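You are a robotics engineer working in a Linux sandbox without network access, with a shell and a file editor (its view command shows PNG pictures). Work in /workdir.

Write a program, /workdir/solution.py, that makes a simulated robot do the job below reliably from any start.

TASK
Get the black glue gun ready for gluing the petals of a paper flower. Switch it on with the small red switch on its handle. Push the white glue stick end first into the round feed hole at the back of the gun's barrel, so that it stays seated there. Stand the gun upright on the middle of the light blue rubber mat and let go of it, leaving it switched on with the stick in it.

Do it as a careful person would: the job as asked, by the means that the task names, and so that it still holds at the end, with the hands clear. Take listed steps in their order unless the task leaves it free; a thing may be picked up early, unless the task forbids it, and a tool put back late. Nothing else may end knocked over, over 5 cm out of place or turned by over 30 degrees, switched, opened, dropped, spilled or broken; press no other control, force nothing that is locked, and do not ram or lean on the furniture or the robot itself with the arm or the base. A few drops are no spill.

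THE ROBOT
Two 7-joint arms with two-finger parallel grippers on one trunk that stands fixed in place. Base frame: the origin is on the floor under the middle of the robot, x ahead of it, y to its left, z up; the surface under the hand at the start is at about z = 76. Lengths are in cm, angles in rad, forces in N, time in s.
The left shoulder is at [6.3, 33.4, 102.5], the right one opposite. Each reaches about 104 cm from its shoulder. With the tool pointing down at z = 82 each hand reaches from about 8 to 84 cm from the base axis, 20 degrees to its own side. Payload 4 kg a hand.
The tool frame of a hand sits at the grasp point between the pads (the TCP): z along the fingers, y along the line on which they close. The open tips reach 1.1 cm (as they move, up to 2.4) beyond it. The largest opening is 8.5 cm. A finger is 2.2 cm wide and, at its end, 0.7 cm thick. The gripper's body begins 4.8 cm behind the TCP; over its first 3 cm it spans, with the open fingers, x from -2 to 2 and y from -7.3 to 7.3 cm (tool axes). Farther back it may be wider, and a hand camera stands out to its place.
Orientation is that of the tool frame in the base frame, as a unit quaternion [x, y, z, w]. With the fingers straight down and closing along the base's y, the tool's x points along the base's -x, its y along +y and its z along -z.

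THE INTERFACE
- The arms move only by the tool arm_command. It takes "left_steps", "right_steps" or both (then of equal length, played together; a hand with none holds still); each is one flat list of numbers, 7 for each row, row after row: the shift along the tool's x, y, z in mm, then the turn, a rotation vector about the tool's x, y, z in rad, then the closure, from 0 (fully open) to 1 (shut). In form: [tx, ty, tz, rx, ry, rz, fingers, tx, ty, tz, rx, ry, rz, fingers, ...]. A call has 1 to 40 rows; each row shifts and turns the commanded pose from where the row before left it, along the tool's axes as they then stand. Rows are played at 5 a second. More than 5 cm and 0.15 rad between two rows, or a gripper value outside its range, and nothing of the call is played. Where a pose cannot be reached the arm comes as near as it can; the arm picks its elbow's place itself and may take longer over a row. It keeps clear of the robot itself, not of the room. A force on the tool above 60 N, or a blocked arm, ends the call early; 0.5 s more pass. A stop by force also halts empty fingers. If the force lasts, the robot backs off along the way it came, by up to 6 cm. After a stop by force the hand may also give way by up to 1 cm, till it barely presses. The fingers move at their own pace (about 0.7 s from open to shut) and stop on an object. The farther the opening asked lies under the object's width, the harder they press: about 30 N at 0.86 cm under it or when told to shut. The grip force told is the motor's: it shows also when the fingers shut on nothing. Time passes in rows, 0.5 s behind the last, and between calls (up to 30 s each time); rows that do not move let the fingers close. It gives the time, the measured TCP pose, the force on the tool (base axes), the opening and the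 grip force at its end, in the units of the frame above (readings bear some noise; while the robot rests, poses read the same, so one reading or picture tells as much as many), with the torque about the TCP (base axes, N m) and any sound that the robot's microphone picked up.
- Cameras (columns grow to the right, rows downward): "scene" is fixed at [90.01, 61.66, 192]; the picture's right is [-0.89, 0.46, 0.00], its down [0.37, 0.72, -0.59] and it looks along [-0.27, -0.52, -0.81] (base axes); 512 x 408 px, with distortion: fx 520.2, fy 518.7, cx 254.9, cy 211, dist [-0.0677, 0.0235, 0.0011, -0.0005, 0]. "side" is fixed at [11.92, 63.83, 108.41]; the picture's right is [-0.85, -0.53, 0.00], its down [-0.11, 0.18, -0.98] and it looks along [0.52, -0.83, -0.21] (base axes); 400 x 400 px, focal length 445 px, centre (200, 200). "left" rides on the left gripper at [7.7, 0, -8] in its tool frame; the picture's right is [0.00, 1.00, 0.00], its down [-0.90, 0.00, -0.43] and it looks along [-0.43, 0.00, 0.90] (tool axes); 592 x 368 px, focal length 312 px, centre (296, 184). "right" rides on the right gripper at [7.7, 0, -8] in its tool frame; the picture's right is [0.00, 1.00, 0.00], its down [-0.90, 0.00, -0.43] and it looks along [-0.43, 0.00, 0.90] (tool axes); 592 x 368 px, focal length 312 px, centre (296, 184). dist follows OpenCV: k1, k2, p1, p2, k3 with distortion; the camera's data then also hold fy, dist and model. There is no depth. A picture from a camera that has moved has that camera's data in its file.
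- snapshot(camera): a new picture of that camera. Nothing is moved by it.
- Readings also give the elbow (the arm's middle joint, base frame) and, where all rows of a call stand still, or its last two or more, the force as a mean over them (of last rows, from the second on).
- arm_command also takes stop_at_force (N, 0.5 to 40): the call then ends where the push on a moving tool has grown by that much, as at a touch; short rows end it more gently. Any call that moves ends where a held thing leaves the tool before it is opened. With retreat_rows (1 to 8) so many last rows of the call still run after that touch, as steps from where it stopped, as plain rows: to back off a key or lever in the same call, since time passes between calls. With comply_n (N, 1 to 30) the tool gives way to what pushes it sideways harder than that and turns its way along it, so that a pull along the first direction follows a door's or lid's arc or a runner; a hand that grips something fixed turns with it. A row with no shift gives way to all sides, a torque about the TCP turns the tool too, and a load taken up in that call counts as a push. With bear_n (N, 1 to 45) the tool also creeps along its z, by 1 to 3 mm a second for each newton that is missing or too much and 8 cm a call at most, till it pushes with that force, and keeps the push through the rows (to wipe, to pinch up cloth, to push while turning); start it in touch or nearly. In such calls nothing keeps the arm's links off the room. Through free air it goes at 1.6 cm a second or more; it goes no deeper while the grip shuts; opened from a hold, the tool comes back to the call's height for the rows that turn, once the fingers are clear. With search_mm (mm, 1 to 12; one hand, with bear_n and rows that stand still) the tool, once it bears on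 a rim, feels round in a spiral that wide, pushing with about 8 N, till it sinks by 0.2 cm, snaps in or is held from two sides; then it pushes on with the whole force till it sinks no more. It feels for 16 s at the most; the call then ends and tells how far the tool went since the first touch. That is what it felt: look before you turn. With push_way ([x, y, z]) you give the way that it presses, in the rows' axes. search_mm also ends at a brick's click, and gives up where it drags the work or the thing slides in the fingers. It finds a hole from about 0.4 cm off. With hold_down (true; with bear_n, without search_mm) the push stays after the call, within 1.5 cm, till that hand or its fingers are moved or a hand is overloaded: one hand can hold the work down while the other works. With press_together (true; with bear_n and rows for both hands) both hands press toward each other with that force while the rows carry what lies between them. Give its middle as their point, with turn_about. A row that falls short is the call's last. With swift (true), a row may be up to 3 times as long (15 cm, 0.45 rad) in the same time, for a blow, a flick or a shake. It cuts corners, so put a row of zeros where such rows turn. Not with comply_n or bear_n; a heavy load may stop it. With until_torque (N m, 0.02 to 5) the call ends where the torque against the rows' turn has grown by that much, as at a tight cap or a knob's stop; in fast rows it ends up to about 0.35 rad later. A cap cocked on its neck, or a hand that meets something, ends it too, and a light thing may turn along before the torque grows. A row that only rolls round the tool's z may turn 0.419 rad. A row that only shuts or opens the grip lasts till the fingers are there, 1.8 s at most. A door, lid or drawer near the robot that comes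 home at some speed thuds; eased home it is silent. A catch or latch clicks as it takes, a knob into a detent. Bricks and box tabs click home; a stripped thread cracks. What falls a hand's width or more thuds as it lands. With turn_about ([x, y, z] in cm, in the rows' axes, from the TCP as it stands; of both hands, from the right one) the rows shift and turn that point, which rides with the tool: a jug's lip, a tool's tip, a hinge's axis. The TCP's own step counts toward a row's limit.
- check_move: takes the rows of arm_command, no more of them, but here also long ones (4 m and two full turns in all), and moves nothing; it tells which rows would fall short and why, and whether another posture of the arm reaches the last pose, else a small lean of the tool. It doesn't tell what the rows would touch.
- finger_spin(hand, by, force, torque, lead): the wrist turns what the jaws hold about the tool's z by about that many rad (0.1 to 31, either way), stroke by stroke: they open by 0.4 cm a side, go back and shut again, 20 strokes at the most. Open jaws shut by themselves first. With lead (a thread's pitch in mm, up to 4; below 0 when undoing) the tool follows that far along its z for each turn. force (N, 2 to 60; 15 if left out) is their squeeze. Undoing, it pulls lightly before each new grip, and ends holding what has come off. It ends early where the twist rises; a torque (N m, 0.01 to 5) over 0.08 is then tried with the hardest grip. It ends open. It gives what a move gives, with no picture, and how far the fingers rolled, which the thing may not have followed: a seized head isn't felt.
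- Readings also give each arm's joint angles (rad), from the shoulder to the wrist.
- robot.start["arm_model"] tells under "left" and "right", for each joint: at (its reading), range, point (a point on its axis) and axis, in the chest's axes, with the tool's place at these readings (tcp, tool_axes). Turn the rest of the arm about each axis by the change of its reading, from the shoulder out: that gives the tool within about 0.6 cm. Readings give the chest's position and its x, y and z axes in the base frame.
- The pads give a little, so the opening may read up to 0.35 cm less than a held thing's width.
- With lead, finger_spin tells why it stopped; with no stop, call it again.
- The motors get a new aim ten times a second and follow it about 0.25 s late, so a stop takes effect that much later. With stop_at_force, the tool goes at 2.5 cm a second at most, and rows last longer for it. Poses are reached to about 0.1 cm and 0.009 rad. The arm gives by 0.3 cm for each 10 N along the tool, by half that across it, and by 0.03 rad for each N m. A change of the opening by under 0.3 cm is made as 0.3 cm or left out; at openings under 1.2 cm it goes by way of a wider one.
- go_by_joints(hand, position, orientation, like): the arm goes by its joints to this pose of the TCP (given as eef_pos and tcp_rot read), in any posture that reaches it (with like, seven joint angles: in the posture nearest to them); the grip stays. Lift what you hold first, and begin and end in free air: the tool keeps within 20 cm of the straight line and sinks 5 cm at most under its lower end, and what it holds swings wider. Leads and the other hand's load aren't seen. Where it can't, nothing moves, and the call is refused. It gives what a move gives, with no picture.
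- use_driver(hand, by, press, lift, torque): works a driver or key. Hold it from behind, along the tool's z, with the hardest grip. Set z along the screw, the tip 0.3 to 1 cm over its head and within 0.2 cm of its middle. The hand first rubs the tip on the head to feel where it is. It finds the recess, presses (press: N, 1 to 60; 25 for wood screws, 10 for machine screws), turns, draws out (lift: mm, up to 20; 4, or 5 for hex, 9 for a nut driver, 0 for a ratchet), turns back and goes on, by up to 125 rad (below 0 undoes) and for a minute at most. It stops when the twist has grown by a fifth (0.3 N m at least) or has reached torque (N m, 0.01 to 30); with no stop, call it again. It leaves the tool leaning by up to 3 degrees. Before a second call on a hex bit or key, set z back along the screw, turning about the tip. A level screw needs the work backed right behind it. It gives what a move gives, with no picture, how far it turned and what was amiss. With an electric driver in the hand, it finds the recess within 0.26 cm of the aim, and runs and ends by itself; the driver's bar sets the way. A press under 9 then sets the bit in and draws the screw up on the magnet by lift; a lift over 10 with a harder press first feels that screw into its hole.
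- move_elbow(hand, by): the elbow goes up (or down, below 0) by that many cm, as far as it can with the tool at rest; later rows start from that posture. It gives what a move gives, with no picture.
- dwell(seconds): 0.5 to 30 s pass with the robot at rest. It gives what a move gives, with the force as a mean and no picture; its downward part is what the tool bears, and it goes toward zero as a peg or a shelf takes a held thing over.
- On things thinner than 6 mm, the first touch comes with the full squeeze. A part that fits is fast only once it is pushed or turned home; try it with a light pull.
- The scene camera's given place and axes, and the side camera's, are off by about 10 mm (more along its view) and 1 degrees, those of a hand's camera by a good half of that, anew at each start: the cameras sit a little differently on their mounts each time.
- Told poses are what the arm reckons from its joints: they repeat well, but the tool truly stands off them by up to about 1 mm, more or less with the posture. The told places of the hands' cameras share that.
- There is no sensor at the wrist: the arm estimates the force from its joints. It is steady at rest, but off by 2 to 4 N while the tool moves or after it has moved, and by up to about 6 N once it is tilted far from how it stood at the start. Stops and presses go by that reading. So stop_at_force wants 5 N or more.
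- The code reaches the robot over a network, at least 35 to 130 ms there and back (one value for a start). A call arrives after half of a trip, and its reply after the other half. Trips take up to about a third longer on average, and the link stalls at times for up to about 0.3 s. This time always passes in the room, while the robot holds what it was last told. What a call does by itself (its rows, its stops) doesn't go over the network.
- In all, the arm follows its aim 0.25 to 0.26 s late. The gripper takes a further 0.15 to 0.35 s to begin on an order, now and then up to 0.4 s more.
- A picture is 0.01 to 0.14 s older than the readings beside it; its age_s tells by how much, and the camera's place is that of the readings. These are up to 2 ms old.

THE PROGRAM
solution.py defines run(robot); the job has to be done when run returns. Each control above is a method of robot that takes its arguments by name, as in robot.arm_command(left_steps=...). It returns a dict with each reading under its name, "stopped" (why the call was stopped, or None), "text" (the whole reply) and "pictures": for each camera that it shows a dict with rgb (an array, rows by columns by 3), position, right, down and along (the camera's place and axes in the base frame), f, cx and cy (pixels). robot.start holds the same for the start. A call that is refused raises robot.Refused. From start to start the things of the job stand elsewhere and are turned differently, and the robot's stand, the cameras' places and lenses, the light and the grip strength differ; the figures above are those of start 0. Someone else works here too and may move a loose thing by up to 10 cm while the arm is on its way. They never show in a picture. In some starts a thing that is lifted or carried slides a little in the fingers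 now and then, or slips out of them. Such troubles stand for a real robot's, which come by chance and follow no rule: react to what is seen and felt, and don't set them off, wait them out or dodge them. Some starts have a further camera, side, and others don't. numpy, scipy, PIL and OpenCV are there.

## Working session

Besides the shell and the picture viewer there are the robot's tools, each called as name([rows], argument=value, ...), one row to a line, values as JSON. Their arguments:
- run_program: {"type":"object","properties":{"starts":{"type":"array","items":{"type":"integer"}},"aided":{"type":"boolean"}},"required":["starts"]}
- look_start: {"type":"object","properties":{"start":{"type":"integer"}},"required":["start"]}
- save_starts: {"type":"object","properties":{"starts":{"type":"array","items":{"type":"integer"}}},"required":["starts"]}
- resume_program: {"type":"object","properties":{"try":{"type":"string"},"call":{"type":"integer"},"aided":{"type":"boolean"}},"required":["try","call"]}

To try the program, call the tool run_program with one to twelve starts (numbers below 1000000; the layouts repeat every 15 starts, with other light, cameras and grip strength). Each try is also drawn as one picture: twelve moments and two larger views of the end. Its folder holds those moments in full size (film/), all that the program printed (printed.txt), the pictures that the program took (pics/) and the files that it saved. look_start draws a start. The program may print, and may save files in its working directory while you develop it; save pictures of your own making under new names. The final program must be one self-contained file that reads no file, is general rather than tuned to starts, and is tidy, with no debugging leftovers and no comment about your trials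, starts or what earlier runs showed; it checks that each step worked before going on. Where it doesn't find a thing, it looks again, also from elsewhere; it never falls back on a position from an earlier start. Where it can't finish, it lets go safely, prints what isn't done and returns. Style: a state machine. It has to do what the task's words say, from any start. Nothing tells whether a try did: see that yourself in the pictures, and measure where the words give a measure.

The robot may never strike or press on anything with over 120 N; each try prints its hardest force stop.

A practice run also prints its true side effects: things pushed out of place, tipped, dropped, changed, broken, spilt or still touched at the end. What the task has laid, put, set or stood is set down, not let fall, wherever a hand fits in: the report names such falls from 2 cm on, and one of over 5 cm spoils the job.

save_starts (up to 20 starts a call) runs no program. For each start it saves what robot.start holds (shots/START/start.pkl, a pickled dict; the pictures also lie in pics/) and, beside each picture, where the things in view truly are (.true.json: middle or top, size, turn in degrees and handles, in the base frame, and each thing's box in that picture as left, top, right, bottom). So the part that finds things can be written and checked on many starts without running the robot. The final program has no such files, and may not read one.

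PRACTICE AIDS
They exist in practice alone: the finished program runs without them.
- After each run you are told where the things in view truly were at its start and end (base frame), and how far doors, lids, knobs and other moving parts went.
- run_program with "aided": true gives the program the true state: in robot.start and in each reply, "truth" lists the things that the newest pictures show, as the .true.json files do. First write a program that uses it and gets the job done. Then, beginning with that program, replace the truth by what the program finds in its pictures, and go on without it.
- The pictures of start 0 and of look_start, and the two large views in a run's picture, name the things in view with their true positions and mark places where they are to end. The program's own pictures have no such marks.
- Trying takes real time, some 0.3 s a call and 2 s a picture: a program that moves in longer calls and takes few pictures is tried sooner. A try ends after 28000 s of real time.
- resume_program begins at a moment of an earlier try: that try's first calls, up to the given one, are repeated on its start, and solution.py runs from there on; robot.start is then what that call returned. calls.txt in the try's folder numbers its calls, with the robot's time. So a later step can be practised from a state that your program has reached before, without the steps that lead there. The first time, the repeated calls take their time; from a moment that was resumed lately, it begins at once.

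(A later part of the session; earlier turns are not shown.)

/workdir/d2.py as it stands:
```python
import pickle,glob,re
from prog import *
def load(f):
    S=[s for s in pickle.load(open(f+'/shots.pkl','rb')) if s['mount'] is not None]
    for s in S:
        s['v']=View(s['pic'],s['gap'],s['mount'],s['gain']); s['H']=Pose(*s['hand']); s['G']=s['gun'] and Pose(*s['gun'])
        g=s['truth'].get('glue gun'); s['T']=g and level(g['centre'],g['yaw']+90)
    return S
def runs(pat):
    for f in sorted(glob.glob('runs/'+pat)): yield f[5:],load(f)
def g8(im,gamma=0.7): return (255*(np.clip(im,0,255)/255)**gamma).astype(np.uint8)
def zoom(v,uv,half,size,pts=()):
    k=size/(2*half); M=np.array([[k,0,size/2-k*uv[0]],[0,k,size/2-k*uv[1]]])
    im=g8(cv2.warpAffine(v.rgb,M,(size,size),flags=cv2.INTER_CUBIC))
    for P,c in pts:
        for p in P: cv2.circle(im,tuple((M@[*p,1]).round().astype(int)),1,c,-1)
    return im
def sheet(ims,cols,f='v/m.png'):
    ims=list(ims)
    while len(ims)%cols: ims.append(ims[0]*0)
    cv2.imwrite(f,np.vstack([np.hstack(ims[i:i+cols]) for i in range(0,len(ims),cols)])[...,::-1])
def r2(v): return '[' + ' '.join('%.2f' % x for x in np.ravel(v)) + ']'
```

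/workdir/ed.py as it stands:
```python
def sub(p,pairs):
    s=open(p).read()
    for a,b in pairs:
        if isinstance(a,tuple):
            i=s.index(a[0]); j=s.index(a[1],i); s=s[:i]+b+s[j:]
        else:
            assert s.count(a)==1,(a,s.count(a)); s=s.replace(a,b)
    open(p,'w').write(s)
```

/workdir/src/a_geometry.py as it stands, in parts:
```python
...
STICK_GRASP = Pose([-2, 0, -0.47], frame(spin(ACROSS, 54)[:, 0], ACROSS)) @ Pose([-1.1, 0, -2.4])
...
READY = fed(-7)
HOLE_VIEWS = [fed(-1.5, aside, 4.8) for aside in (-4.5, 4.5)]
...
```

```bash
cd /workdir && cat src/d_job.py | head -420
```

```text
# ---------------------------------------------------------------- the job

# Views (azimuth, elevation, distance, roll) that calibrate the right camera; the left mirrors them.
CALIBRATION_VIEWS = ((180, 65, 48, -10), (180, 65, 31, -10), (225, 55, 38, -25),
                     (180, 42, 42, -20), (125, 58, 35, -35), (120, 80, 36, -65))
SEARCH_AIMS = ((80, -12), (60, 0), (75, 20), (70, -32), (52, -18), (52, 18))
WORK_AIM, WORK_HEADING = np.array([54.0, 0.0, TABLE]), 90
FARTHEST = 92
STANDOFF, STAGE_LIFT, PLACE_LIFT, NOSE_LIFT = 10.0, 3.5, 2.2, 0.4
GUN_WIDTHS, STICK_WIDTHS = (2.5, 3.6), (0.7, 1.4)
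LAMP_LIT = 125
MAT_TOLERANCE = 1.0
# Where the stick's tip is tried, across and above the measured middle of the feed hole.
PROBES = ((0, 0), (0, 0), (0.1, 0), (-0.1, 0), (0, 0.12), (0, -0.12), (0, 0),
          (0.13, 0.2), (-0.13, -0.2), (-0.13, 0.2), (0.13, -0.2))


class State(Enum):
    SURVEY = auto()
    SEARCH = auto()
    INSPECT = auto()
    STAGE = auto()
    SWITCH = auto()
    PICK = auto()
    HOLD = auto()
    FEED = auto()
    PUSH = auto()
    CHECK = auto()
    PLACE = auto()
    RECOVER = auto()
    DONE = auto()


class Job:
    """The state machine: each state's method does one step and returns the next state."""

    def __init__(self, robot):
        self.robot = robot
        self.left, self.right = Arm(robot, "left"), Arm(robot, "right")
        self.visits = Counter()
        self.grid, self.room = table_grid((65, 0), 45, 1), None
        self.gun = self.lean = self.stick = self.mat = None
        self.trouble_spots = []
        self.grasp_on_stick = self.stick_rest = None
        self.switched = self.loaded = self.placed = False
        self.clicked, self.depth = False, -np.inf

    def run(self):
        steps = {State.SURVEY: (self.survey, 3), State.SEARCH: (self.search, 8), State.INSPECT: (self.inspect, 50),
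                 State.STAGE: (self.stage, 10), State.SWITCH: (self.switch, 6), State.PICK: (self.pick, 14),
                 State.HOLD: (self.hold, 12), State.FEED: (self.feed, 8), State.PUSH: (self.push, 4),
                 State.CHECK: (self.check, 12), State.PLACE: (self.place, 10), State.RECOVER: (self.recover, 30)}
        state = State.SURVEY
        while state is not State.DONE and self.visits[state] < steps[state][1]:
            self.visits[state] += 1
            try:
                state = steps[state][0]()
            except (Setback, self.robot.Refused) as trouble:
                print(f"{state.name.lower()}: {trouble}")
                if state in (State.SWITCH, State.HOLD, State.FEED, State.PUSH):
                    self.trouble_spots.append(self.gun.p)
                state = State.RECOVER
        self.finish()

    def alone(self, arm):
        """The given arm, with the other one out of its way."""
        (self.left if arm is self.right else self.right).park()
        return arm

    # ------------------------------------------------------------ looking

    def survey(self):
        """Calibrate both cameras on the cloth, and map the table."""
        views = []
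        for arm in (self.left, self.right):
            mirror = -arm.model.outward
            aim = np.array([60, -mirror * (24 - 6 * self.visits[State.SURVEY]), TABLE])
            own = [self.alone(arm).look(aim, mirror * azimuth, elevation, distance, mirror * roll)
                   for azimuth, elevation, distance, roll in CALIBRATION_VIEWS]
            arm.mount, arm.gain = calibrate(own, aim), balance(own, aim)
            views += own
        self.room = free_room(views, self.grid)
        self.stick, self.mat = find_stick(views, (65, 0), 36), find_mat(views, (65, 0), 45)
        return State.SEARCH

    def overview(self, aim):
        """Pictures of the table around a point, from well above it."""
        arm = self.alone(self.left if aim[1] > 10 else self.right)
        aim = np.array([aim[0], aim[1], TABLE])
        return [arm.look(aim, azimuth, 52, 46) for azimuth in (150, 180, 210)]

    def guesses(self, find, last):
        """Where a flat thing may lie: at its last place, else where the fixed camera or a hand's shows it."""
        yield last
        self.left.park()
        self.right.park()
        scene = [View(self.robot.snapshot(camera="scene")["pictures"]["scene"])]
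        balance(scene, WORK_AIM)
        yield find(scene, WORK_AIM, 38)
        for aim in SEARCH_AIMS:
            yield find(self.overview(aim), aim, 24)

    def locate(self, arm, find, last):
        """Measure a flat thing from right above; None if it is nowhere in sight."""
        for guess in self.guesses(find, last):
            for _ in range(3):
                if guess is None or np.linalg.norm(guess.p[:2]) > FARTHEST:
                    break
                found = find([self.alone(arm).look(guess.p, 180, 78, 30)], guess.p, 18)
                if found is not None and np.linalg.norm(found.p - guess.p) < 3:
                    return found
                guess = found
        return None

    def search(self):
        """Find the gun roughly, first near its last place."""
        aim = SEARCH_AIMS[(self.visits[State.SEARCH] - 1) % len(SEARCH_AIMS)] if self.gun is None else self.gun.p
        views = self.overview(aim)
        fits = [fit for fit in (fit_gun(views, guess) for guess in gun_guesses(views)) if fit.kinds >= 2]
        self.gun = upright(max(fits, key=lambda fit: fit.found - fit.missing).pose) if fits else None
        return State.INSPECT if fits else State.SEARCH

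    def inspect(self):
        """Measure the gun from close by, see how far the job has got, and choose the next step."""
        fed_once = self.visits[State.FEED] > 0
        arm = self.alone(self.left if fed_once or self.gun.p[1] > 12 else self.right)
        aim, distance = (self.gun.at([1, 0, 5.5]), 32) if fed_once else (self.gun.at([2.5, 0, 3.5]), 30)
        azimuth = bearing(np.array([6, 12 * arm.model.outward, 0]) - aim)
        views = [arm.look(aim, azimuth + turn, 50, distance) for turn in (-38, 0, 38)]
        fits = [fit_gun(views, guess) for guess in [self.gun] + gun_guesses(views, 2)]
        fit = max(fits, key=lambda fit: fit.found - fit.missing)
        if fit.kinds < 3 or fit.found < max(5, 2 * fit.missing):
            self.gun = None if self.visits[State.SEARCH] % 2 == 0 else self.gun
            return State.SEARCH
        moved, self.gun = apart(fit.pose, self.gun), upright(fit.pose)
        self.lean = self.gun.inverse() @ fit.pose
        if moved > 6:
            return State.INSPECT
        if self.visits[State.SWITCH] and not self.switched:
            self.switched = lamp_glow(views, fit.pose) > LAMP_LIT or (self.clicked and self.visits[State.SWITCH] > 2)
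        self.depth = stick_depth(views, fit.pose) if fed_once else -np.inf
        self.loaded = self.depth > SEAT_DEPTH - 0.6
        if self.loaded:
            return State.CHECK
        if self.depth < 0 and self.stick is None:
            self.stick = self.locate(self.right, find_stick, None)
        if not self.workable(self.gun, 25, 1.0):
            return State.STAGE
        if not self.switched:
            return State.SWITCH
        return State.PICK if self.depth < 0 else State.HOLD

    def check(self):
        """See where the mat lies now, and whether the gun stands on its middle."""
        self.mat = self.locate(self.left, partial(find_mat, last=self.mat), self.mat)
        if self.mat is None:
            raise Setback("the mat is not in sight")
        self.placed = np.linalg.norm((self.mat.p - self.gun.p)[:2]) < MAT_TOLERANCE
        return State.DONE if self.placed else State.PLACE

    # ------------------------------------------------------------ carrying the gun

    def approach(self, arm, grasp, gap, onward=()):
        """Bring the open hand astride the gun, after a last look that the gun is still there."""
        hand = self.gun @ grasp
        arm.grip(gap)
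        arm.travel([hand.back(STANDOFF), hand, *onward])
        if not gun_is_at(arm.picture(), self.gun @ self.lean):
            raise Setback("the gun is no longer where it was")
        if arm.feel(hand, force=10):
            raise Setback("the hand met something on its way to the gun")

    def take_gun(self, arm, grasp, onward=()):
        self.approach(arm, grasp, 6.5, onward)
        arm.grip(0)
        if not GUN_WIDTHS[0] < arm.gap < GUN_WIDTHS[1]:
            raise Setback("the fingers did not close on the gun")

    def let_go(self, arm):
        """Open the fingers gently and draw them back."""
        arm.lift = 0.0
        if arm.closure == 1:
            arm.grip(arm.gap + 0.8 if arm.gap > 0.5 else 3)
        arm.grip(min(arm.gap + 2.5, 6.5))
        arm.move(arm.pose.back(STANDOFF), slack=STANDOFF)

    def set_down(self, arm, *path):
        """Lower what the hand holds; a touch well above the table has to repeat to count."""
        if arm.feel(*path, force=5, pace=0.2) and arm.pose.p[2] > path[-1].p[2] + 0.8:
            arm.feel(arm.pose.moved((path[-1].p[2] - arm.pose.p[2]) * UP), force=5, pace=0.2)
        self.let_go(arm)

    def carry(self, goals, grasps, lift):
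        """Carry the gun to the cheapest goal, with whichever hand and grasp make that easiest.

        Each goal is (cost, pose). The gun is never turned in a way that winds up its cord.
        """
        best, options = np.inf, product(goals, enumerate(grasps), (self.right, self.left))
        for (price, goal), (rank, grasp), arm in sorted(options, key=lambda o: o[0][0] + 0.08 * o[1][0]):
            if price + 0.08 * rank + 0.5 > best:
                break
            turn = wrapped(goal.heading, -120) - wrapped(self.gun.heading, -120)
            way = goal.p - self.gun.p
            path = [level(self.gun.p + t * way, self.gun.heading + t * turn, TABLE + lift) @ grasp
                    for t in np.linspace(0, 1, int(max(abs(turn) / 17, np.linalg.norm(way) / 5)) + 2)]
            start, rest = self.gun @ grasp, (goal @ grasp).moved(0.1 * UP)
            for plan in arm.plans([start.back(STANDOFF), start, *path, rest, rest.back(STANDOFF)]):
                if price + 0.08 * rank + plan.cost < best:
                    best, choice = price + 0.08 * rank + plan.cost, (arm, grasp, path, goal, rest)
        if best == np.inf:
            raise Setback("no hand can carry the gun there")
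        arm, grasp, path, goal, rest = choice
        self.take_gun(self.alone(arm), grasp, [*path, rest, rest.back(STANDOFF)])
        arm.lift, gaps, unloaded = lift, [arm.gap], arm.support
        for pose in path:
            arm.move(pose, pace=1.2)
            self.gun = upright(arm.pose @ grasp.inverse())
            gaps.append(arm.gap)
            # The gun's width varies, so a slide shows in the opening, or else in the force once it drags.
            if not max(gaps) - 0.025 < arm.gap < min(gaps) + 0.07 or arm.support > unloaded + 2:
                raise Setback("the gun has slid in the fingers")
        # The last bit goes backward, which spreads the wire stand instead of folding it.
        self.set_down(arm, rest.moved(1.3 * UP + 0.7 * goal.R[:, 0]), rest)

    def workable(self, gun, slack, margin):
        """Whether both hands can work on the gun there, with room to pick up the stick."""
        handy = abs(wrapped(gun.heading - WORK_HEADING)) < slack and (np.abs(gun.p - WORK_AIM) < [17, 20, 1]).all()
        stretch = max(self.right.model.stretch(gun @ stick @ STICK_GRASP) for stick in (READY, *HOLE_VIEWS))
        setbacks = sum(np.linalg.norm(spot - gun.p) < 2 + margin for spot in self.trouble_spots)
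        if not handy or stretch > WRIST_REACH - 0.5 * margin or setbacks > 1:
            return False
        if self.depth >= 0:
            return True
        # A stick that is not in sight may lie under the gun, which then has to stand elsewhere.
        return abs(gun.p[0] - self.gun.p[0]) > 8 if self.stick is None else bool(self.stick_grasps(gun, margin))

    def stage(self):
        """Stand the gun on bare cloth where both hands can work on it."""
        spots = []
        for x, y in product(range(-14, 13, 2), range(-16, 9, 2)):
            spot = level(WORK_AIM + [x, y, 0], WORK_HEADING)
            footprint = spot.at(np.linspace(-11 * FORWARD, 11 * FORWARD, 12)) - self.grid[0, 0]
            cramped = max(0, 7 - pixels_at(self.room, footprint[None, :, :2]).min())
            spots.append((np.hypot(x, 0.5 * y) + 8 * cramped, spot))
        ranked = (spot for _, spot in sorted(spots, key=lambda entry: entry[0]))
        spot = next((spot for spot in ranked if self.workable(spot, 1, 3.0)), None)
        if spot is None:
            raise Setback("there is no room to work on the gun")
        turn = wrapped(WORK_HEADING, -120) - wrapped(self.gun.heading, -120)
        goals = [(0, spot), (3, level(spot.p, self.gun.heading + 0.55 * turn))]
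        grasps = HANDLE_GRASPS[:4] + BARREL_GRASPS[:4] + HANDLE_GRASPS[4:] + BARREL_GRASPS[4:]
        self.carry(goals, BARREL_GRASPS if self.visits[State.FEED] else grasps, STAGE_LIFT)
        return State.INSPECT

    def place(self):
        """Stand the gun on the middle of the mat, near a diagonal so that both its feet are on it."""
        goals = []
        for diagonal, askew in product((-1, 1), (0, -12, 12, -25, 25)):
            heading = wrapped(self.mat.heading + diagonal * bearing(MAT_SIZE) + askew, WORK_HEADING - 85, 180)
            price = abs(askew) / 12 + ((heading - WORK_HEADING) / 55) ** 2
            goals.append((price, level(self.mat.p, heading, TABLE + MAT_THICKNESS)))
        self.carry(goals, BARREL_GRASPS, PLACE_LIFT)
        return State.INSPECT

    # ------------------------------------------------------------ switching on

    def switch(self):
        """Pinch the handle over the rocker's raised end."""
        arm = self.alone(self.right)
        self.approach(arm, PINCHES[(self.visits[State.SWITCH] - 1) % len(PINCHES)], 5)
        arm.grip(3)
        self.clicked |= "click" in arm.reply["text"]
        self.let_go(arm)
        return State.INSPECT

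    # ------------------------------------------------------------ loading the stick

    def stick_grasps(self, gun, margin):
        """Hand poses on the lying stick that are in reach and clear of the gun, the best first.

        A stick that lies too far off is taken askew; it swings into line as the fingers close.
        """
        toward_gun = gun.heading + wrapped(self.stick.heading - gun.heading, -90, 180)
        for askew in ((0,), (-20, 20), (-40, 40)):
            hands = [level(self.stick.p, toward_gun + end + turn, self.stick.p[2]) @ STICK_GRASP
                     for end, turn in product((0, 180), askew)]
            ways = [(hand, hand.back(4), hand.back(8), hand.moved(6 * UP)) for hand in hands]
            ways = [way for way in ways if max(map(self.right.model.stretch, way)) < WRIST_REACH - 0.5]
            if ways:
                return [way[0] for way in ways if all(clearance(pose, gun) > margin for pose in way)]
        return []

    def measure_grasp(self, shape=STICK):
        """Measure how the stick lies in the right hand, as it may have slid; tells whether it was seen."""
        guess = self.right.pose @ self.grasp_on_stick.inverse()
        stick, share = fit_outline([self.right.picture()], View.whiteness, shape, guess, [0.3, 3, 0.5, 100, 3, 30])
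        seen = self.right.holding and share > 0.5
        if seen:
            self.grasp_on_stick = stick.inverse() @ self.right.pose
        return seen

    def pick(self):
        """Pick up the stick, by its other end each time, and bring it behind the feed hole."""
        arm = self.right
        self.stick = self.locate(arm, find_stick, self.stick)
        hands = [] if self.stick is None else self.stick_grasps(self.gun, 1.0)
        for hand in hands if self.visits[State.PICK] % 2 else reversed(hands):
            lifted = [hand.moved(5 * UP), arm.raised(hand, TRANSIT_HEIGHT - 3), self.gun @ READY @ STICK_GRASP]
            path = [hand.back(8), hand, *lifted, self.gun @ fed(SEAT_DEPTH) @ STICK_GRASP]
            if arm.plans(path):
                break
        else:
            return State.STAGE
        arm.grip(4)
        arm.travel(path)
        if not stick_lies_at(arm.picture(), self.stick):
            raise Setback("the stick is no longer where it was")
        if arm.feel(hand.moved(0.6 * UP), force=10):
            raise Setback("the hand met something on its way to the stick")
        arm.feel(hand, force=8, pace=0.2)
        if arm.pose.p[2] > hand.p[2] + 0.38:
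            raise Setback("the fingers did not get down beside the stick")
        arm.grip(0)
        self.stick, self.grasp_on_stick, self.stick_rest = None, STICK_GRASP, hand
        if not STICK_WIDTHS[0] < arm.gap < STICK_WIDTHS[1]:
            raise Setback("the fingers did not close on the stick")
        arm.move(*lifted, pace=2)
        if not self.measure_grasp():
            raise Setback("the stick has slid in the fingers")
        return State.HOLD

    def hold(self):
        """Steady the gun by its barrel, with the wire stand just off the table so that pushes cannot fold it."""
        self.take_gun(self.left, BARREL_GRASPS[0])
        self.left.lift = NOSE_LIFT
        self.left.move(self.left.pose.moved(NOSE_LIFT * UP), pace=0.2)
        return State.FEED if self.depth < 0 else State.PUSH

    def leave_gun(self):
        self.let_go(self.right)
        self.right.park()
        self.set_down(self.left, self.left.pose.moved(-NOSE_LIFT * UP))

    def feeding(self, depth, aside=0.0, above=0.0):
        """The right hand's pose that puts the stick's tip at this place by the feed hole."""
        return self.gun @ fed(depth, aside, above) @ self.grasp_on_stick

    def tip(self):
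        """Depth, side and height of the held stick's tip in the feed hole."""
        return (self.gun @ MOUTH).local((self.right.pose @ self.grasp_on_stick.inverse()).at(TIP))

    def find_hole(self):
        """Measure the feed hole from both sides with the hand that holds the stick."""
        views = []
        for stick in HOLE_VIEWS:
            self.right.move(self.gun @ stick @ self.grasp_on_stick, pace=2, slack=3)
            views.append(self.right.picture())
        self.right.move(self.feeding(-4, 0, 3), self.feeding(-4), pace=2)
        mouth, share = fit_outline(views, View.redness, RING, self.gun @ MOUTH, [0.5, 0.5, 0.5, 200, 200, 200])
        if share < 0.6:
            raise Setback("the feed hole is not in sight")
        self.gun = self.gun.moved(mouth.p - self.gun.at(MOUTH.p))

    def enter_hole(self):
        """Feel gently for the hole, a little to another side each time that the tip meets the rim."""
        for aside, above in PROBES:
            if not self.right.holding:
                raise Setback("the stick has left the fingers")
            self.find_hole()
            if not self.measure_grasp():
                raise Setback("the stick has slid in the fingers")
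            self.right.move(self.feeding(-2.2, aside, above), pace=0.4)
            # The arm ends each move a little off its aim, so the correction goes by the mean of several.
            errors = []
            for depth in (-1.8, -1.4, -1.0):
                self.right.move(self.along_bore(depth), pace=0.3)
                errors.append(self.tip() - [depth, aside, above])
            correction = -self.gun.R @ MOUTH.R @ np.mean(errors, axis=0)
            self.right.feel(self.along_bore(-0.6).moved(correction), self.along_bore(1.3).moved(correction),
                            force=5, pace=0.1)
            if self.right.holding and self.tip()[0] > 0.8:
                return
            self.withdraw()
        raise Setback("the stick did not find the feed hole")

    def along_bore(self, depth):
        """The right hand's pose, moved along the bore until the tip is so deep."""
        return self.right.pose.moved(self.gun.R @ BORE * (depth - self.tip()[0]))

    def withdraw(self):
        self.right.move(self.along_bore(-3.5), pace=0.7)

    def feed(self):
        """Push the stick home, and let go of it only once the picture shows that it is in."""
        self.enter_hole()
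        for force in (6, 9, 12):
            self.right.feel(self.along_bore(SEAT_DEPTH + 0.4), force=force, pace=0.1)
            if self.measure_grasp(STICK_OUTSIDE) and self.tip()[0] > SEAT_DEPTH - 0.35:
                self.stick_rest = None
                self.leave_gun()
                return State.INSPECT
        self.withdraw()
        raise Setback("the stick did not go home")

    def push(self):
        """Press a stick that has come partly out of the gun home again."""
        behind, home = (self.gun @ fed(depth) @ ON_STICK_END for depth in (-2.5, SEAT_DEPTH + 0.5))
        self.right.grip(0)
        self.right.travel([behind, home])
        self.right.feel(home, force=5 + 2 * self.visits[State.PUSH], pace=0.15)
        self.right.move(behind, pace=1)
        self.leave_gun()
        return State.INSPECT

    # ------------------------------------------------------------ setbacks and the end

    def put_stick_back(self):
        arm, rest = self.alone(self.right), self.stick_rest
        arm.move(arm.raised(arm.pose, TRANSIT_HEIGHT), arm.raised(rest, TRANSIT_HEIGHT), pace=2)
        if arm.feel(rest.moved(3 * UP), force=10):
```

```bash
cd /workdir && tail -n +418 src/d_job.py; cat t1.py; cat faults.py; cat mk.sh mkf.sh; cat dev.py
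```

```text
        arm, rest = self.alone(self.right), self.stick_rest
        arm.move(arm.raised(arm.pose, TRANSIT_HEIGHT), arm.raised(rest, TRANSIT_HEIGHT), pace=2)
        if arm.feel(rest.moved(3 * UP), force=10):
            self.stick_rest = rest.moved(6 * unit((rest.p - self.gun.p) * [1, 1, 0]))
            raise Setback("the stick's place is no longer free")
        self.set_down(arm, rest)

    def recover(self):
        """Put down whatever is held, free both hands and look at the work anew."""
        with_stick = self.right.holding and self.stick_rest is not None
        for arm in [self.left] if with_stick else [self.right, self.left]:
            if arm.holding and arm.lift:
                self.set_down(arm, arm.pose.moved(-arm.lift * UP))
            elif arm.pose.p[2] < TABLE + 18 or arm.closure == 1:
                self.let_go(arm)
        if with_stick:
            self.put_stick_back()
        self.stick_rest = None
        if self.room is None:
            return State.SURVEY
        return State.SEARCH if self.gun is None else State.INSPECT

    def finish(self):
        try:
            self.recover()
            self.right.park()
            self.left.park()
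        except (Setback, self.robot.Refused) as trouble:
            print(f"The hands may not be clear: {trouble}")
        steps = {"switching the gun on": self.switched, "seating the stick": self.loaded,
                 "standing the gun on the mat": self.placed}
        undone = [name for name, done in steps.items() if not done]
        print("Not done: " + ", ".join(undone) if undone else "The glue gun is on, loaded and standing on its mat.")


def run(robot):
    Job(robot).run()
from d2 import *
st=pickle.load(open('shots/0/start.pkl','rb'))
class R: start=st
for f in sorted(glob.glob('runs/018*'))+['runs/025_start72','runs/025_start74','runs/023_start59','runs/023_start56','runs/023_start52']:
    S=load(f); j=Job(R); V=[s['v'] for s in S if s['state']=='survey'][:12]
    last={s['cam']:s for s in S}
    V=[View(s['pic'],s['gap'],last[s['cam']]['mount'],last[s['cam']]['gain']) for s in S if s['state']=='survey'][:12]
    j.room=free_room(V,j.grid); j.stick=find_stick(V,(65,0),36); s=[s for s in S if s['state']=='stage'][0]; j.gun=s['G']
    got=[]; j.carry=lambda goals,*a: got.append(goals[0][1]); j.stage(); p=got[0]
    fp=p.at(np.linspace(-11*FORWARD,11*FORWARD,12))-j.grid[0,0]
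    was=[s for s in S if s['state']=='switch'][0]['G']
    print(f[5:],int(f.split('start')[1])%15,'stick',r2(j.stick.p[:2]),'spot',r2(p.p[:2]),'room %.1f'%pixels_at(j.room,fp[None,:,:2]).min(),'was',r2(was.p[:2]),'stretch %.1f'%max(j.right.model.stretch(p@k@STICK_GRASP) for k in HOLE_VIEWS))
k=j.right.model; print([k.stretch(level(p,h)@HOLE_VIEWS[0]@STICK_GRASP) for p,h in (((63.7,.4),92),((66.47,-11.3),87))])

# ================= fault injection (dev only) =================
_run = run
def run(robot):
    rng = np.random.default_rng(int(robot.start['pictures']['scene']['rgb'].sum()))
    todo = {k for k in FAULTS if rng.random() < FAULTS[k]}
    log('FAULTS', sorted(todo)); print('FAULTS', sorted(todo))
    def due(k):
        if k in todo: todo.discard(k); log('!!  FAULT', k); return True
    def off(p, lo=2, hi=10, turn=25):
        a = rng.uniform(0, 6.28); d = rng.uniform(lo, hi)
        return level(p.p + [d * np.cos(a), d * np.sin(a), 0], p.heading + rng.uniform(-turn, turn), p.p[2])
    def before(name, f):
        g = getattr(Job, name)
        def h(self, *a, **k): f(self); return g(self, *a, **k)
        setattr(Job, name, h)
    def gun_off(k):
        def f(self):
            if due(k): self.gun = off(self.gun, turn=15)
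        return f
    before('stage', gun_off('gun1')); before('switch', gun_off('gun2')); before('hold', gun_off('gun3'))
    def f(self):
        if due('mat'): self.mat = off(self.mat)
        elif due('gun4'): self.gun = off(self.gun, turn=15)
    before('place', f)
    loc = Job.locate
    def locate(self, arm, find, last):
        name = 'stick' if CUR['state'] != 'check' else 'mat'
        if last is not None and due('last_' + name): last = off(last, 8, 10, 40)
        if CUR['state'] == 'pick' and due('blind'): return None
        r = loc(self, arm, find, last)
        return off(r) if r and name == 'stick' and CUR['state'] == 'pick' and due('stick') else r
    leave = Job.leave_gun
    def leave_gun(self):
        if CUR['state'] == 'feed' and due('shallow'):
            d = rng.uniform(1.0, 2.1); log('!!  depth', d); self.right.move(self.along_bore(d), pace=0.3)
        leave(self)
    Job.leave_gun = leave_gun
    Job.locate = locate
    depth0 = stick_depth
    globals()['stick_depth'] = lambda v, g: 1.5 if depth0(v, g) > 2 and CUR['job'].visits[State.PLACE] >= FAULTS.get('n', 0) and due('partly') else depth0(v, g)
    move = Arm.move
    def slack(arm):
        c = arm.closure; arm.grip(arm.gap + 0.5); arm.closure = c; arm.play([np.zeros(6)])
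    def mv(arm, *path, **k):
        st = CUR['state']
        if arm.holding and st == 'pick' and due('drop_stick'):
            n = int(rng.integers(1, 3)); move(arm, *path[:n], **k); slack(arm); path = path[n:]
        move(arm, *path, **k)
        if arm.holding and st == 'feed' and arm.side == 'right' and rng.random() < 0.4 and due('drop_stick2'): slack(arm)
        if arm.holding and st in ('stage', 'place') and rng.random() < 0.4 and due('drop_' + st): slack(arm)
    Arm.move = mv
    _run(robot)
cd /workdir; cat src/a_geometry.py src/b_vision.py src/c_arm.py src/d_job.py > prog.py
if [ "$1" = final ]; then cp prog.py solution.py; else cat prog.py dev.py > solution.py; fi
python3 -c "import solution" && wc -l prog.py
cd /workdir; sh mk.sh; echo "FAULTS = dict($1)" >> solution.py; cat faults.py >> solution.py; python3 -c "import solution"


# ================= development wrapper (logging only) =================
import io, pickle, sys, traceback, time
LOG = []; SHOTS = []; TRUTH = {}; CUR = {'state': '', 'calls': 0, 'job': None, 'clock': 0}
def log(*a): LOG.append(' '.join(str(x) for x in a))
def r2(v): return '[' + ' '.join('%.2f' % x for x in np.ravel(v)) + ']'
class Proxy:
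    def __init__(s, r): s.r = r; s.start = r.start; s.Refused = r.Refused; s.last = r.start; s.note(r.start)
    def note(s, rep):
        for t in rep.get('truth') or []: TRUTH[t['name']] = t
    def __getattr__(s, name):
        def call(**k):
            CUR['calls'] += 1
            rep = getattr(s.r, name)(**k); s.note(rep)
            if name == 'snapshot':
                c = k['camera']; job = CUR['job']; arm = getattr(job, c, None)
                SHOTS.append(dict(cam=c, pic=rep['pictures'][c], truth=dict(TRUTH), state=CUR['state'], call=CUR['calls'], gap=arm and arm.gap, mount=arm and arm.mount, gain=arm and arm.gain, hand=arm and (arm.pose.p, arm.pose.R), gun=job.gun and (job.gun.p, job.gun.R)))
                log('   #%d snap %d %s' % (CUR['calls'], len(SHOTS) - 1, c))
            else:
                h = k.get('hand') or ('left' if 'left_steps' in k else 'right'); s.last = rep; CUR['clock'] = rep['clock']
                extra = [l[:60] for l in rep['text'].split('\n') if not l.startswith(('clock', 'left_', 'right_', 'chest', 'left joints', 'right joints'))]
                log('   #%d %.1f %s %s' % (CUR['calls'], rep['clock'], h[0], 'JOINTS' if name != 'arm_command' else 'n%d' % (len(k[h + '_steps']) // 7)), k.get('stop_at_force', ''), r2(rep[h + '_eef_pos']), 'F', rep[h + '_ft_force'], 'gap', rep[h + '_finger_gap'], 'STOP' if rep['stopped'] else '', *extra)
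                job = CUR['job']
                if CUR['state'] == 'feed' and h == 'right' and job.right.closure == 1: job.right.reply = rep; LOG[-1] += ' TIP ' + r2(job.tip())
            return rep
        return call
def true_gun():
    g = TRUTH.get('glue gun')
    return g and level(g['centre'], g['yaw'] + 90)
def perr(a, t): return '%s %s' % (r2(t.local(a.at(5 * UP)) - 5 * UP), r2(np.degrees(rotvec(t.R.T @ a.R))))
def wrap_state(name):
    f = getattr(Job, name)
    def g(self):
        CUR['state'] = name; t = time.process_time(); log('==', name, 'call', CUR['calls'], 't %.0f' % CUR['clock'])
        try: return f(self)
        except Exception as e: log('!! ', name, repr(e)[:200]); raise
        finally:
            tg = true_gun(); T = TRUTH
            log(' = cpu %.1f' % (time.process_time() - t), 'gun', self.gun and (r2(self.gun.p[:2]), round(self.gun.heading)), 'err', tg and self.gun and perr(self.gun, tg), 'tilt', tg and T['glue gun']['tilt'], 'stand', T.get('wire stand', {}).get('now'), 'on', self.switched, 'loaded', self.loaded,
                'stick', self.stick and r2([*self.stick.p[:2], self.stick.heading]), 'mat', self.mat and r2([*self.mat.p[:2], self.mat.heading]))
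    setattr(Job, name, g)
for n in 'survey search inspect stage switch pick hold feed push check place recover'.split(): wrap_state(n)
def wrap_fn(name, show):
    f = globals()[name]
    def g(*a, **k):
        r = f(*a, **k); log('  .', name, show(r, *a)); return r
    globals()[name] = g
wrap_fn('fit_gun', lambda r, *a: '%s %.0f found %d missing %d kinds %d %s' % (r2(r.pose.p), r.pose.heading, r.found, r.missing, r.kinds, perr(r.pose, true_gun()) if true_gun() else ''))
wrap_fn('fit_outline', lambda r, v, sh, shape, guess, *a: '%s share %.2f shift %s turn %s at %s' % (sh.__name__, r[1], r2(guess.local(r[0].p)), r2(np.degrees(rotvec(guess.R.T @ r[0].R))), r2(r[0].p)))
wrap_fn('lamp_glow', lambda r, *a: r); wrap_fn('stick_depth', lambda r, *a: r)
wrap_fn('calibrate', lambda r, *a: r2(r[:3]) + r2(np.degrees(r[3:])))
wrap_fn('gun_is_at', lambda r, v, g, k=0.6: (r, [(s.name, s.pixel is not None and round(float(np.linalg.norm(v.project(g.at(s.point)) - s.pixel) / v.scale(g.at(s.point))), 2)) for s in sightings(v, g, k + 0.2)]))
wrap_fn('find_mat', lambda r, *a: r and r2([*r.p[:2], r.heading]))
wrap_fn('find_stick', lambda r, *a: r and r2([*r.p[:2], r.heading]))
def run(robot):
    job = CUR['job'] = Job(Proxy(robot))
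    try: job.run()
    except Exception: log(traceback.format_exc()); print('CRASH', traceback.format_exc()[-300:])
    finally:
        log('END t %.0f' % CUR['clock'], dict((k.name, v) for k, v in job.visits.items()))
        open('log.txt', 'w').write('\n'.join(LOG) + '\n'); pickle.dump(SHOTS, open('shots.pkl', 'wb'))
```

```bash
cd /workdir && cat src/b_vision.py
```

```text
# ---------------------------------------------------------------- pictures

CLOTH_COLOUR = np.array([58.0, 66.0, 72.0])


class View:
    """A picture with its camera's place in the room, and the opening of the fingers that it shows."""

    def __init__(self, picture, gap=np.inf, mount=np.zeros(6), gain=1):
        self.raw = picture["rgb"].astype(np.float32)
        self.f, self.gap = picture["f"], gap
        self.centre = np.array([picture["cx"], picture["cy"]]) - 0.5
        axes = np.column_stack([picture["right"], picture["down"], picture["along"]])
        self.told = Pose(picture["position"], Rotation.from_matrix(axes).as_matrix())
        self.eye = self.told.nudged(mount)
        self.rgb = self.raw * np.float32(gain)

    def project(self, points):
        q = self.eye.local(points)
        return self.f * q[..., :2] / np.maximum(q[..., 2:], 1e-3) + self.centre

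    def scale(self, point):
        """Pixels per cm at a point."""
        return self.f / np.linalg.norm(point - self.eye.p, axis=-1)

    def on_plane(self, pixels, point, normal=UP):
        xy = (np.asarray(pixels, float) - self.centre) / self.f
        rays = np.concatenate([xy, np.ones_like(xy[..., :1])], -1) @ self.eye.R.T
        return self.eye.p + rays * ((point - self.eye.p) @ normal / (rays @ normal))[..., None]

    def shows(self, points):
        """Which points lie in the picture and clear of the fingers."""
        x, y = np.moveaxis(np.abs(self.project(points) - self.centre), -1, 0)
        over_fingers = self.project(points)[..., 1] < self.centre[1] + 34
        return (x < self.centre[0] - 2) & (y < self.centre[1] - 2) & (over_fingers | (x < 10.5 * self.gap - 5))

    def sample(self, image, points):
        return pixels_at(image, self.project(points))

    def warm(self):
        """Mask of the red and orange pixels."""
        r, g, b = np.moveaxis(cv2.GaussianBlur(self.rgb, (0, 0), 0.6), -1, 0)
        return (r - g > np.maximum(16, 0.22 * r)) & (g - b < 0.45 * (r - b)) & (b - g < 0.2 * (r - g))

    def whiteness(self):
        return self.rgb.min(2)

    def redness(self):
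        return 2 * (self.rgb[..., 0] - self.rgb[..., 2])


def best_nudge(errors, x, stiffness, scale):
    """The shift and turn, held back by springs, with the least errors; those beyond the scale count less."""
    def misfit(x):
        e = errors(x).ravel()
        return np.r_[x * stiffness, e / (1 + (e / scale) ** 2) ** 0.25]

    return least_squares(misfit, x, x_scale=[1] * 3 + [0.1] * 3).x


def pixels_at(image, pixels):
    x, y = np.moveaxis(np.float32(pixels), -1, 0)
    return cv2.remap(image, x, y, cv2.INTER_LINEAR, borderMode=cv2.BORDER_REPLICATE)


def table_grid(centre, half, cell, height=TABLE):
    steps = np.arange(-half, half + cell / 2, cell)
    x, y = np.meshgrid(centre[0] + steps, centre[1] + steps)
    return np.stack([x, y, np.full_like(x, height)], -1)


def table_map(views, grid):
    """The views flattened onto the grid and merged; cells that none of them shows are black."""
    layers = np.ma.array([view.sample(view.rgb, grid) for view in views],
                         mask=[np.repeat(~view.shows(grid)[..., None], 3, -1) for view in views])
    return np.ma.median(layers, axis=0).filled(0).astype(np.float32)


# ---------------------------------------------------------------- camera calibration

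def cloth_pattern(view, grid, cell):
    """The cloth's fine pattern flattened onto the grid, and where the view shows it well."""
    flat = view.sample(np.log(view.raw.mean(2) + 8), grid)
    fine = cv2.GaussianBlur(flat, (0, 0), 0.12 / cell) - cv2.GaussianBlur(flat, (0, 0), 0.8 / cell)
    steep = unit(view.eye.p - grid)[..., 2] > 0.45
    return np.tanh(fine / 0.08), np.uint8(view.shows(grid) & steep)


def pattern_shifts(first, second, reach, size=16):
    """Rows of (row, column, shift in x, shift in y) at which two flattened patterns match."""
    (a, seen_a), (b, seen_b) = first, second
    shared = cv2.erode(seen_a & seen_b, np.ones((2 * size + 9,) * 2, np.uint8))
    edge, found = size + reach, []
    for i, j in product(range(edge, len(a) - edge, size), repeat=2):
        if not shared[i, j]:
            continue
        match = cv2.matchTemplate(b[i - edge:i + edge + 1, j - edge:j + edge + 1],
                                  a[i - size:i + size + 1, j - size:j + size + 1], cv2.TM_CCOEFF_NORMED)
        _, best, _, (x, y) = cv2.minMaxLoc(match)
        if best < 0.75 or min(x, y) == 0 or max(x, y) == 2 * reach:
            continue
        w = match[y - 1:y + 2, x - 1:x + 2]
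        skew = (w[2, 2] + w[0, 0] - w[0, 2] - w[2, 0]) / 4
        bend = -np.array([[w[1, 0] - 2 * w[1, 1] + w[1, 2], skew], [skew, w[0, 1] - 2 * w[1, 1] + w[2, 1]]])
        low, high = np.linalg.eigvalsh(bend)
        if low > max(0.2 * high, 0):
            peak = np.linalg.solve(bend, [(w[1, 2] - w[1, 0]) / 2, (w[2, 1] - w[0, 1]) / 2])
            found.append([i, j, x - reach + peak[0], y - reach + peak[1]])
    return np.array(found)


def calibrate(views, centre, cell=0.125):
    """How a camera really sits on its hand, found by moving its views until they agree on the cloth."""
    def misfit(mount):
        for view in views:
            view.eye = view.told.nudged(mount)
        errors = [(b.project(a.on_plane(in_a, TABLE * UP)) - in_b).ravel() for a, b, in_a, in_b in pairs]
        return np.concatenate(errors + [mount[:3], 50 * mount[3:]])

    mount, grid, pairs = np.zeros(6), table_grid(centre, 25, cell), []
    for reach in (20, 5, 3):
        misfit(mount)
        patterns, pairs = [cloth_pattern(view, grid, cell) for view in views], []
        for i, j in zip(*np.triu_indices(len(views), 1)):
            shifts = pattern_shifts(patterns[j], patterns[i], reach)
            if len(shifts) > 2:
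                at = grid[shifts[:, 0].astype(int), shifts[:, 1].astype(int)]
                moved = at + cell * np.insert(shifts[:, 2:], 2, 0, axis=1)
                pairs.append((views[j], views[i], views[j].project(at), views[i].project(moved)))
        for scale in (5, 1.5, 0.5):
            mount = least_squares(misfit, mount, loss="cauchy", f_scale=scale, x_scale=[1] * 3 + [0.02] * 3).x
    errors = misfit(mount)
    if len(errors) < 100 or np.median(np.abs(errors)) > 1:
        raise Setback("the camera's views of the cloth do not agree")
    return mount


def balance(views, centre):
    """Give the cloth its standard colour in the views of one camera; returns the gains that do so."""
    grid = table_grid(centre, 14, 0.5)
    cloth = np.concatenate([view.sample(view.raw, grid)[view.shows(grid)] for view in views])
    gain = CLOTH_COLOUR / np.median(cloth, axis=0)
    for view in views:
        view.rgb = view.raw * np.float32(gain)
    return gain


# ---------------------------------------------------------------- finding the gun

GunFit = namedtuple("GunFit", "pose found missing kinds")
Sighting = namedtuple("Sighting", "view name point pixel share")


def in_sight(name, points, eye):
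    """Which points of a part an eye sees; both are in the gun's frame and broadcast together."""
    way = unit(eye - points)
    if name == "ring":
        facing = -way @ BORE
        return (facing > 0.25) & ((way * (points - WARM_PARTS[name].mean(0))).sum(-1) < 0.5 * facing - 0.12)
    if name == "window":
        return np.abs(way[..., 1]) > 0.35
    offset = BODY[:, :3] - points[..., None, :]
    along = np.maximum((offset * way[..., None, :]).sum(-1), 0)
    return ((offset ** 2).sum(-1) - along ** 2 > BODY[:, 3] ** 2).all(-1)


def gun_scores(view, places, turns):
    """How well each pose explains the view: warm spots at the gun's red parts, a dark body between."""
    warm = view.warm()
    distance = cv2.distanceTransform(np.uint8(~warm), cv2.DIST_L2, 3)
    eyes = np.einsum("ni,nij->nj", view.eye.p - places, turns)
    body = places[:, None] + BODY[[0, 2, 4, 6, 16, 18], :3] @ turns.transpose(0, 2, 1)
    vivid = np.float32(warm | (view.rgb.max(2) > 150))
    score = -0.5 * (view.sample(vivid, body) * view.shows(body)).sum(1)
    for name, points in WARM_PARTS.items():
        spots = places + turns @ points.mean(0)
        miss = view.sample(distance, spots[:, None])[:, 0] / view.scale(spots)
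        score += (in_sight(name, points.mean(0), eyes) & view.shows(spots)) * (np.exp(-(miss / 0.8) ** 2) - 0.4)
    return score


def gun_guesses(views, count=5):
    """The likeliest poses of a standing gun among those that put one of its parts on a warm spot."""
    turns = np.array([spin(UP, heading) for heading in range(0, 360, 6)])
    places = []
    for view, name in product(views, ("ring", "nozzle", "trigger")):
        _, _, stats, centres = cv2.connectedComponentsWithStats(np.uint8(view.warm()))
        anchor = WARM_PARTS[name].mean(0)
        spots = view.on_plane(centres[(stats[:, 4] > 3) & (stats[:, 4] < 900)], (TABLE + anchor[2]) * UP)
        places += [spot - turns @ anchor for spot in spots if 0 < view.eye.local(spot)[2] < 80]
    ranked = []
    for first in range(0, len(places), 400):
        batch = places[first:first + 400]
        at, axes = np.concatenate(batch), np.tile(turns, (len(batch), 1, 1))
        score = sum(gun_scores(view, at, axes) for view in views)
        ranked += [(score[i], Pose(at[i], axes[i])) for i in np.argsort(-score)[:300]]
    guesses = []
    for _, gun in sorted(ranked, key=lambda entry: -entry[0]):
        if len(guesses) < count and all(apart(gun, other) > 3 for other in guesses):
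            guesses.append(gun)
    return guesses


def apart(gun, other):
    return np.linalg.norm(gun.at(BODY[:, :3]) - other.at(BODY[:, :3]), axis=1).max()


def hull_centre(pixels):
    moments = cv2.moments(cv2.convexHull(np.float32(pixels)))
    if moments["m00"] < 1:
        return np.mean(pixels, axis=0), moments["m00"]
    return np.array([moments["m10"], moments["m01"]]) / moments["m00"], moments["m00"]


def sightings(view, gun, gate):
    """Each part that the view should show, with the pixel at which it is seen (None if it is not)."""
    expected = {name: points[in_sight(name, points, gun.local(view.eye.p))] for name, points in WARM_PARTS.items()}
    expected = {name: gun.at(points) for name, points in expected.items()
                if len(points) > 2 and view.shows(gun.at(points)).all()}
    if not expected:
        return []
    middle = gun.at(5 * UP)
    warm = np.argwhere(view.warm())[:, ::-1]
    warm = warm[np.linalg.norm(warm - view.project(middle), axis=1) < 20 * view.scale(middle)]
    gaps = np.array([np.linalg.norm(warm[:, None] - view.project(points), axis=-1).min(1)
                     for points in expected.values()])
    found = []
    for k, (name, points) in enumerate(expected.items()):
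        own = warm[(gaps.argmin(0) == k) & (gaps[k] < (gate + 0.3) * view.scale(points[0]))]
        centre, area = hull_centre(view.project(points))
        point = gun.local(view.on_plane(centre, points.mean(0), view.eye.R[:, 2]))
        pixel = hull_centre(own)[0] if len(own) > max(2, 0.15 * area) else None
        found.append(Sighting(view, name, point, pixel, len(points) / len(WARM_PARTS[name])))
    return found


def fit_gun(views, guess):
    """Move a standing gun until its red and orange parts lie where the views show them."""
    def errors(x):
        gun = guess.nudged(x)
        return np.reshape([(s.view.project(gun.at(s.point)) - s.pixel)
                           / np.hypot(0.5, PART_SPREAD[s.name] / s.share * s.view.scale(gun.at(s.point)))
                           for s in seen], (-1, 2))

    x = np.zeros(6)
    for gate in (1.2, 0.7, 0.4, 0.3):
        expected = [s for view in views for s in sightings(view, guess.nudged(x), gate)]
        seen = [s for s in expected if s.pixel is not None]
        x = best_nudge(errors, x, [0.1, 0.1, 5, 40, 40, 0.5], 1.5)
    good = [s for s, error in zip(seen, errors(x)) if np.linalg.norm(error) < 3]
    missing = sum(s.share > 0.5 for s in expected) - sum(s.share > 0.5 for s in good)
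    return GunFit(guess.nudged(x), len(good), missing, len({s.name for s in good}))


def upright(gun):
    return level(gun.at(5 * UP), gun.heading)


def gun_is_at(view, gun):
    """Whether the parts that the view should show are where this pose puts them."""
    seen = [s.pixel is not None and np.linalg.norm(view.project(gun.at(s.point)) - s.pixel)
            < (0.6 + PART_SPREAD[s.name]) * view.scale(gun.at(s.point)) for s in sightings(view, gun, 0.8)]
    return 2 * sum(seen) >= max(len(seen), 1)


def lamp_glow(views, gun):
    """How much blue the lamp beside the switch shows: it is a small yellow dot when off, a white blot when lit."""
    lamp, glows = gun.at(LAMP), []
    for view in views:
        if unit(gun.local(view.eye.p) - LAMP)[1] > 0.3 and view.shows(lamp):
            around = view.project(lamp) + np.stack(np.mgrid[-5:6, -5:6], -1)
            glows.append(np.sort(pixels_at(view.raw[..., 2], around.round()).ravel())[-8])
    return np.median(glows) if glows else 0.0


# ---------------------------------------------------------------- finding the stick and the mat

def outline(view, shape, pose):
    """Points around a convex shape's outline in a view, and their outward directions in the picture."""
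    corners = shape[cv2.convexHull(np.float32(view.project(pose.at(shape))), returnPoints=False)[:, 0]]
    points = np.concatenate([np.linspace(a, b, int(1.5 * np.linalg.norm(b - a)) + 1, endpoint=False)
                             for a, b in zip(corners, np.roll(corners, -1, 0))])
    pixels = view.project(pose.at(points))
    tangents = unit(unit(np.roll(pixels, -1, 0) - pixels) + unit(pixels - np.roll(pixels, 1, 0)))
    return points, pixels, tangents[:, ::-1] * [1, -1]


def outer_edges(image, pixels, normals, reach):
    """How far along each normal the image falls from bright to dark; NaN where it does not."""
    steps = np.arange(-reach - 1, reach + 1.01, 0.25)
    edges = []
    for profile in pixels_at(image, pixels[:, None] + steps[:, None] * normals[:, None]):
        bright = profile[:len(steps) * 3 // 4].argmax()
        dark = profile[bright:].min()
        threshold = dark + 0.4 * (profile[bright] - dark)
        i = bright + np.argmax(profile[bright:] <= threshold)
        sharp = profile[bright] - dark > 35
        edges.append(np.interp(threshold, profile[[i, i - 1]], steps[[i, i - 1]]) if sharp else np.nan)
    return np.array(edges)


def fit_outline(views, shade, shape, guess, stiffness, reaches=(10, 6, 3, 3)):
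    """Move a bright convex shape onto its edges in the views; also tells what share of them fits."""
    def errors(x):
        e = np.concatenate([((view.project(guess.nudged(x).at(points)) - pixels) * normals).sum(1)
                            for view, points, pixels, normals in edges])
        blur = np.clip(e.clip(-1, 1).sum() / total, -0.4, 0.4)
        return e - blur

    x = np.zeros(6)
    for reach in reaches:
        edges, total = [], 0
        for view in views:
            points, pixels, normals = outline(view, shape, guess.nudged(x))
            shift = outer_edges(shade(view), pixels, normals, reach)
            ok = np.isfinite(shift)
            edges.append((view, points[ok], (pixels + shift[:, None] * normals)[ok], normals[ok]))
            total += len(points)
        x = best_nudge(errors, x, stiffness, 0.7)
    return guess.nudged(x), (np.abs(errors(x)) < 1.2).sum() / total


def stick_lies_at(view, stick):
    seen, share = fit_outline([view], View.whiteness, STICK, stick, [0.2, 0.2, 50, 100, 200, 1])
    return share > 0.45 and (np.abs(stick.local(seen.p)) < [1.3, 0.7, 0.7]).all()


def stick_depth(views, gun):
    """How deep the stick sits in the feed hole, where it sags a little; minus infinity if it is not there."""
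    guesses = [gun @ MOUTH @ Pose(0.5 * depth * FORWARD, spin(ACROSS, -20 / depth)) @ Pose(0.5 * depth * FORWARD - TIP)
               for depth in (SEAT_DEPTH, 2.0, 1.2)]
    fits = [fit_outline(views, View.whiteness, STICK_OUTSIDE, guess, [0.2, 1, 1, 100, 3, 3]) for guess in guesses]
    stick, share = max(fits, key=lambda fit: fit[1])
    return (gun @ MOUTH).local(stick.at(TIP))[0] if share > 0.45 else -np.inf


def find_stick(views, near, span):
    """The white stick lying on the table, or None."""
    cell = 0.1
    grid = table_grid(near, span, cell, TABLE + STICK_RADIUS)
    white = table_map(views, grid).min(2)
    for threshold in (150, 120, 180, 95, 210):
        for contour in cv2.findContours(np.uint8(white > threshold), cv2.RETR_LIST, cv2.CHAIN_APPROX_NONE)[0]:
            corners = grid[0, 0, :2] + cell * cv2.boxPoints(cv2.minAreaRect(contour))
            short, long = sorted([corners[1] - corners[0], corners[3] - corners[0]], key=np.linalg.norm)
            length, width = np.linalg.norm(long), np.linalg.norm(short)
            if (abs(length - STICK_LENGTH) < 1 and 0.5 < width < 1.7
                    and cv2.contourArea(contour) * cell ** 2 > 0.65 * length * width
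                    and np.abs(corners - near[:2]).max() < span - 0.5):
                return level(corners.mean(0), bearing(long), TABLE + STICK_RADIUS)
    return None


def find_mat(views, near, span, last=None):
    """The rectangle of the mat's size along whose rim the table best turns light blue, or None.

    Where the gun hides so much that long and short sides cannot be told apart, the last sighting decides.
    """
    cell = 0.2
    grid = table_grid(near, span, cell, TABLE + MAT_THICKNESS)
    r, g, b = np.moveaxis(table_map(views, grid), -1, 0)
    blue = np.float32(np.clip((g - 85) / 50, 0, 1) * (g > 1.05 * r) * (b > 1.1 * r))
    seen = cv2.erode(np.uint8(g > 0), np.ones((3, 3), np.uint8))
    slope_y, slope_x = np.float32(np.gradient(blue)) * seen
    offsets, best, mat = table_grid((0, 0), 10, cell), 0.22, None
    for heading in range(0, 180, 2):
        outside = (np.abs((offsets @ spin(UP, heading))[..., :2]) - MAT_SIZE / 2).max(-1)
        rim = np.exp(-(outside / 0.5) ** 2) / (2 * MAT_SIZE.sum())
        out_y, out_x = np.gradient(outside)
        share = -cv2.filter2D(slope_x, -1, rim * out_x) - cv2.filter2D(slope_y, -1, rim * out_y)
        _, score, _, (j, i) = cv2.minMaxLoc(share)
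        if last is not None and abs(wrapped(heading - last.heading, -90, 180)) > 45:
            score -= 0.12
        if score > best:
            best, mat = score, Pose(grid[i, j], spin(UP, heading))
    return mat


def free_room(views, grid):
    """For each cell of a 1 cm grid, its distance from the nearest thing that is not bare cloth."""
    colour = table_map(views, grid)
    bare = (colour.max(2) < 125) & (colour.max(2) > 0) & (colour[..., 0] < 1.25 * colour[..., 2] + 5)
    return cv2.distanceTransform(np.uint8(bare), cv2.DIST_L2, 5)
```

```bash
cd /workdir && python3 - <<'E'
from ed import sub
sub('src/d_job.py',[("""        stretch = max(self.right.model.stretch(gun @ stick @ STICK_GRASP) for stick in (READY, *HOLE_VIEWS))
""","""        ready, *looking = (self.right.model.stretch(gun @ stick @ STICK_GRASP) for stick in (READY, *HOLE_VIEWS))
        stretch = max(ready, max(looking) - 2.5)
""")])
E
sh mk.sh; time python3 t1.py
```

```text
1209 prog.py
018_start100 10 stick [70.43 -8.30] spot [54.00 0.00] room 9.0 was [53.90 0.04] stretch 69.2
018_start101 11 stick [70.12 2.00] spot [54.00 0.00] room 9.0 was [53.82 0.48] stretch 69.2
018_start102 12 stick [70.00 -7.90] spot [54.00 0.00] room 9.0 was [54.01 0.21] stretch 69.2
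018_start103 13 stick [69.95 1.85] spot [54.00 0.00] room 9.0 was [54.15 -0.22] stretch 69.2
018_start104 14 stick [75.19 -3.00] spot [54.00 0.00] room 9.0 was [53.82 -0.28] stretch 69.2
018_start105 0 stick [60.05 -8.15] spot [52.00 -2.00] room 6.6 was [52.01 -4.09] stretch 66.6
018_start106 1 stick [75.30 -3.20] spot [54.00 0.00] room 7.8 was [54.05 0.10] stretch 69.2
018_start107 2 stick [75.20 2.05] spot [54.00 0.00] room 9.0 was [53.92 0.24] stretch 69.2
018_start108 3 stick [70.10 2.00] spot [54.00 0.00] room 9.0 was [54.02 0.38] stretch 69.2
018_start109 4 stick [60.05 2.00] spot [50.00 -16.00] room 6.0 was [52.01 -11.76] stretch 59.0
018_start110 5 stick [55.00 -12.95] spot [60.00 -2.00] room 5.0 was [62.00 -9.76] stretch 72.9
018_start111 6 stick [75.25 -8.00] spot [54.00 0.00] room 10.0 was [54.02 0.05] stretch 69.2
025_start72 12 stick [70.10 -7.90] spot [54.00 0.00] room 9.0 was [53.70 -0.38] stretch 69.2
025_start74 14 stick [75.10 -3.10] spot [54.00 0.00] room 9.0 was [53.98 -0.44] stretch 69.2
023_start59 14 stick [75.20 -3.00] spot [54.00 0.00] room 9.0 was [54.09 0.01] stretch 69.2
023_start56 11 stick [70.15 2.10] spot [54.00 0.00] room 9.0 was [53.91 3.43] stretch 69.2
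023_start52 7 stick [75.20 -3.00] spot [54.00 0.00] room 10.0 was [54.03 0.12] stretch 69.2
[np.float64(77.00602457999591), np.float64(74.65084711069522)]
real	0m47.462s
user	0m42.211s
sys	0m5.950s
```

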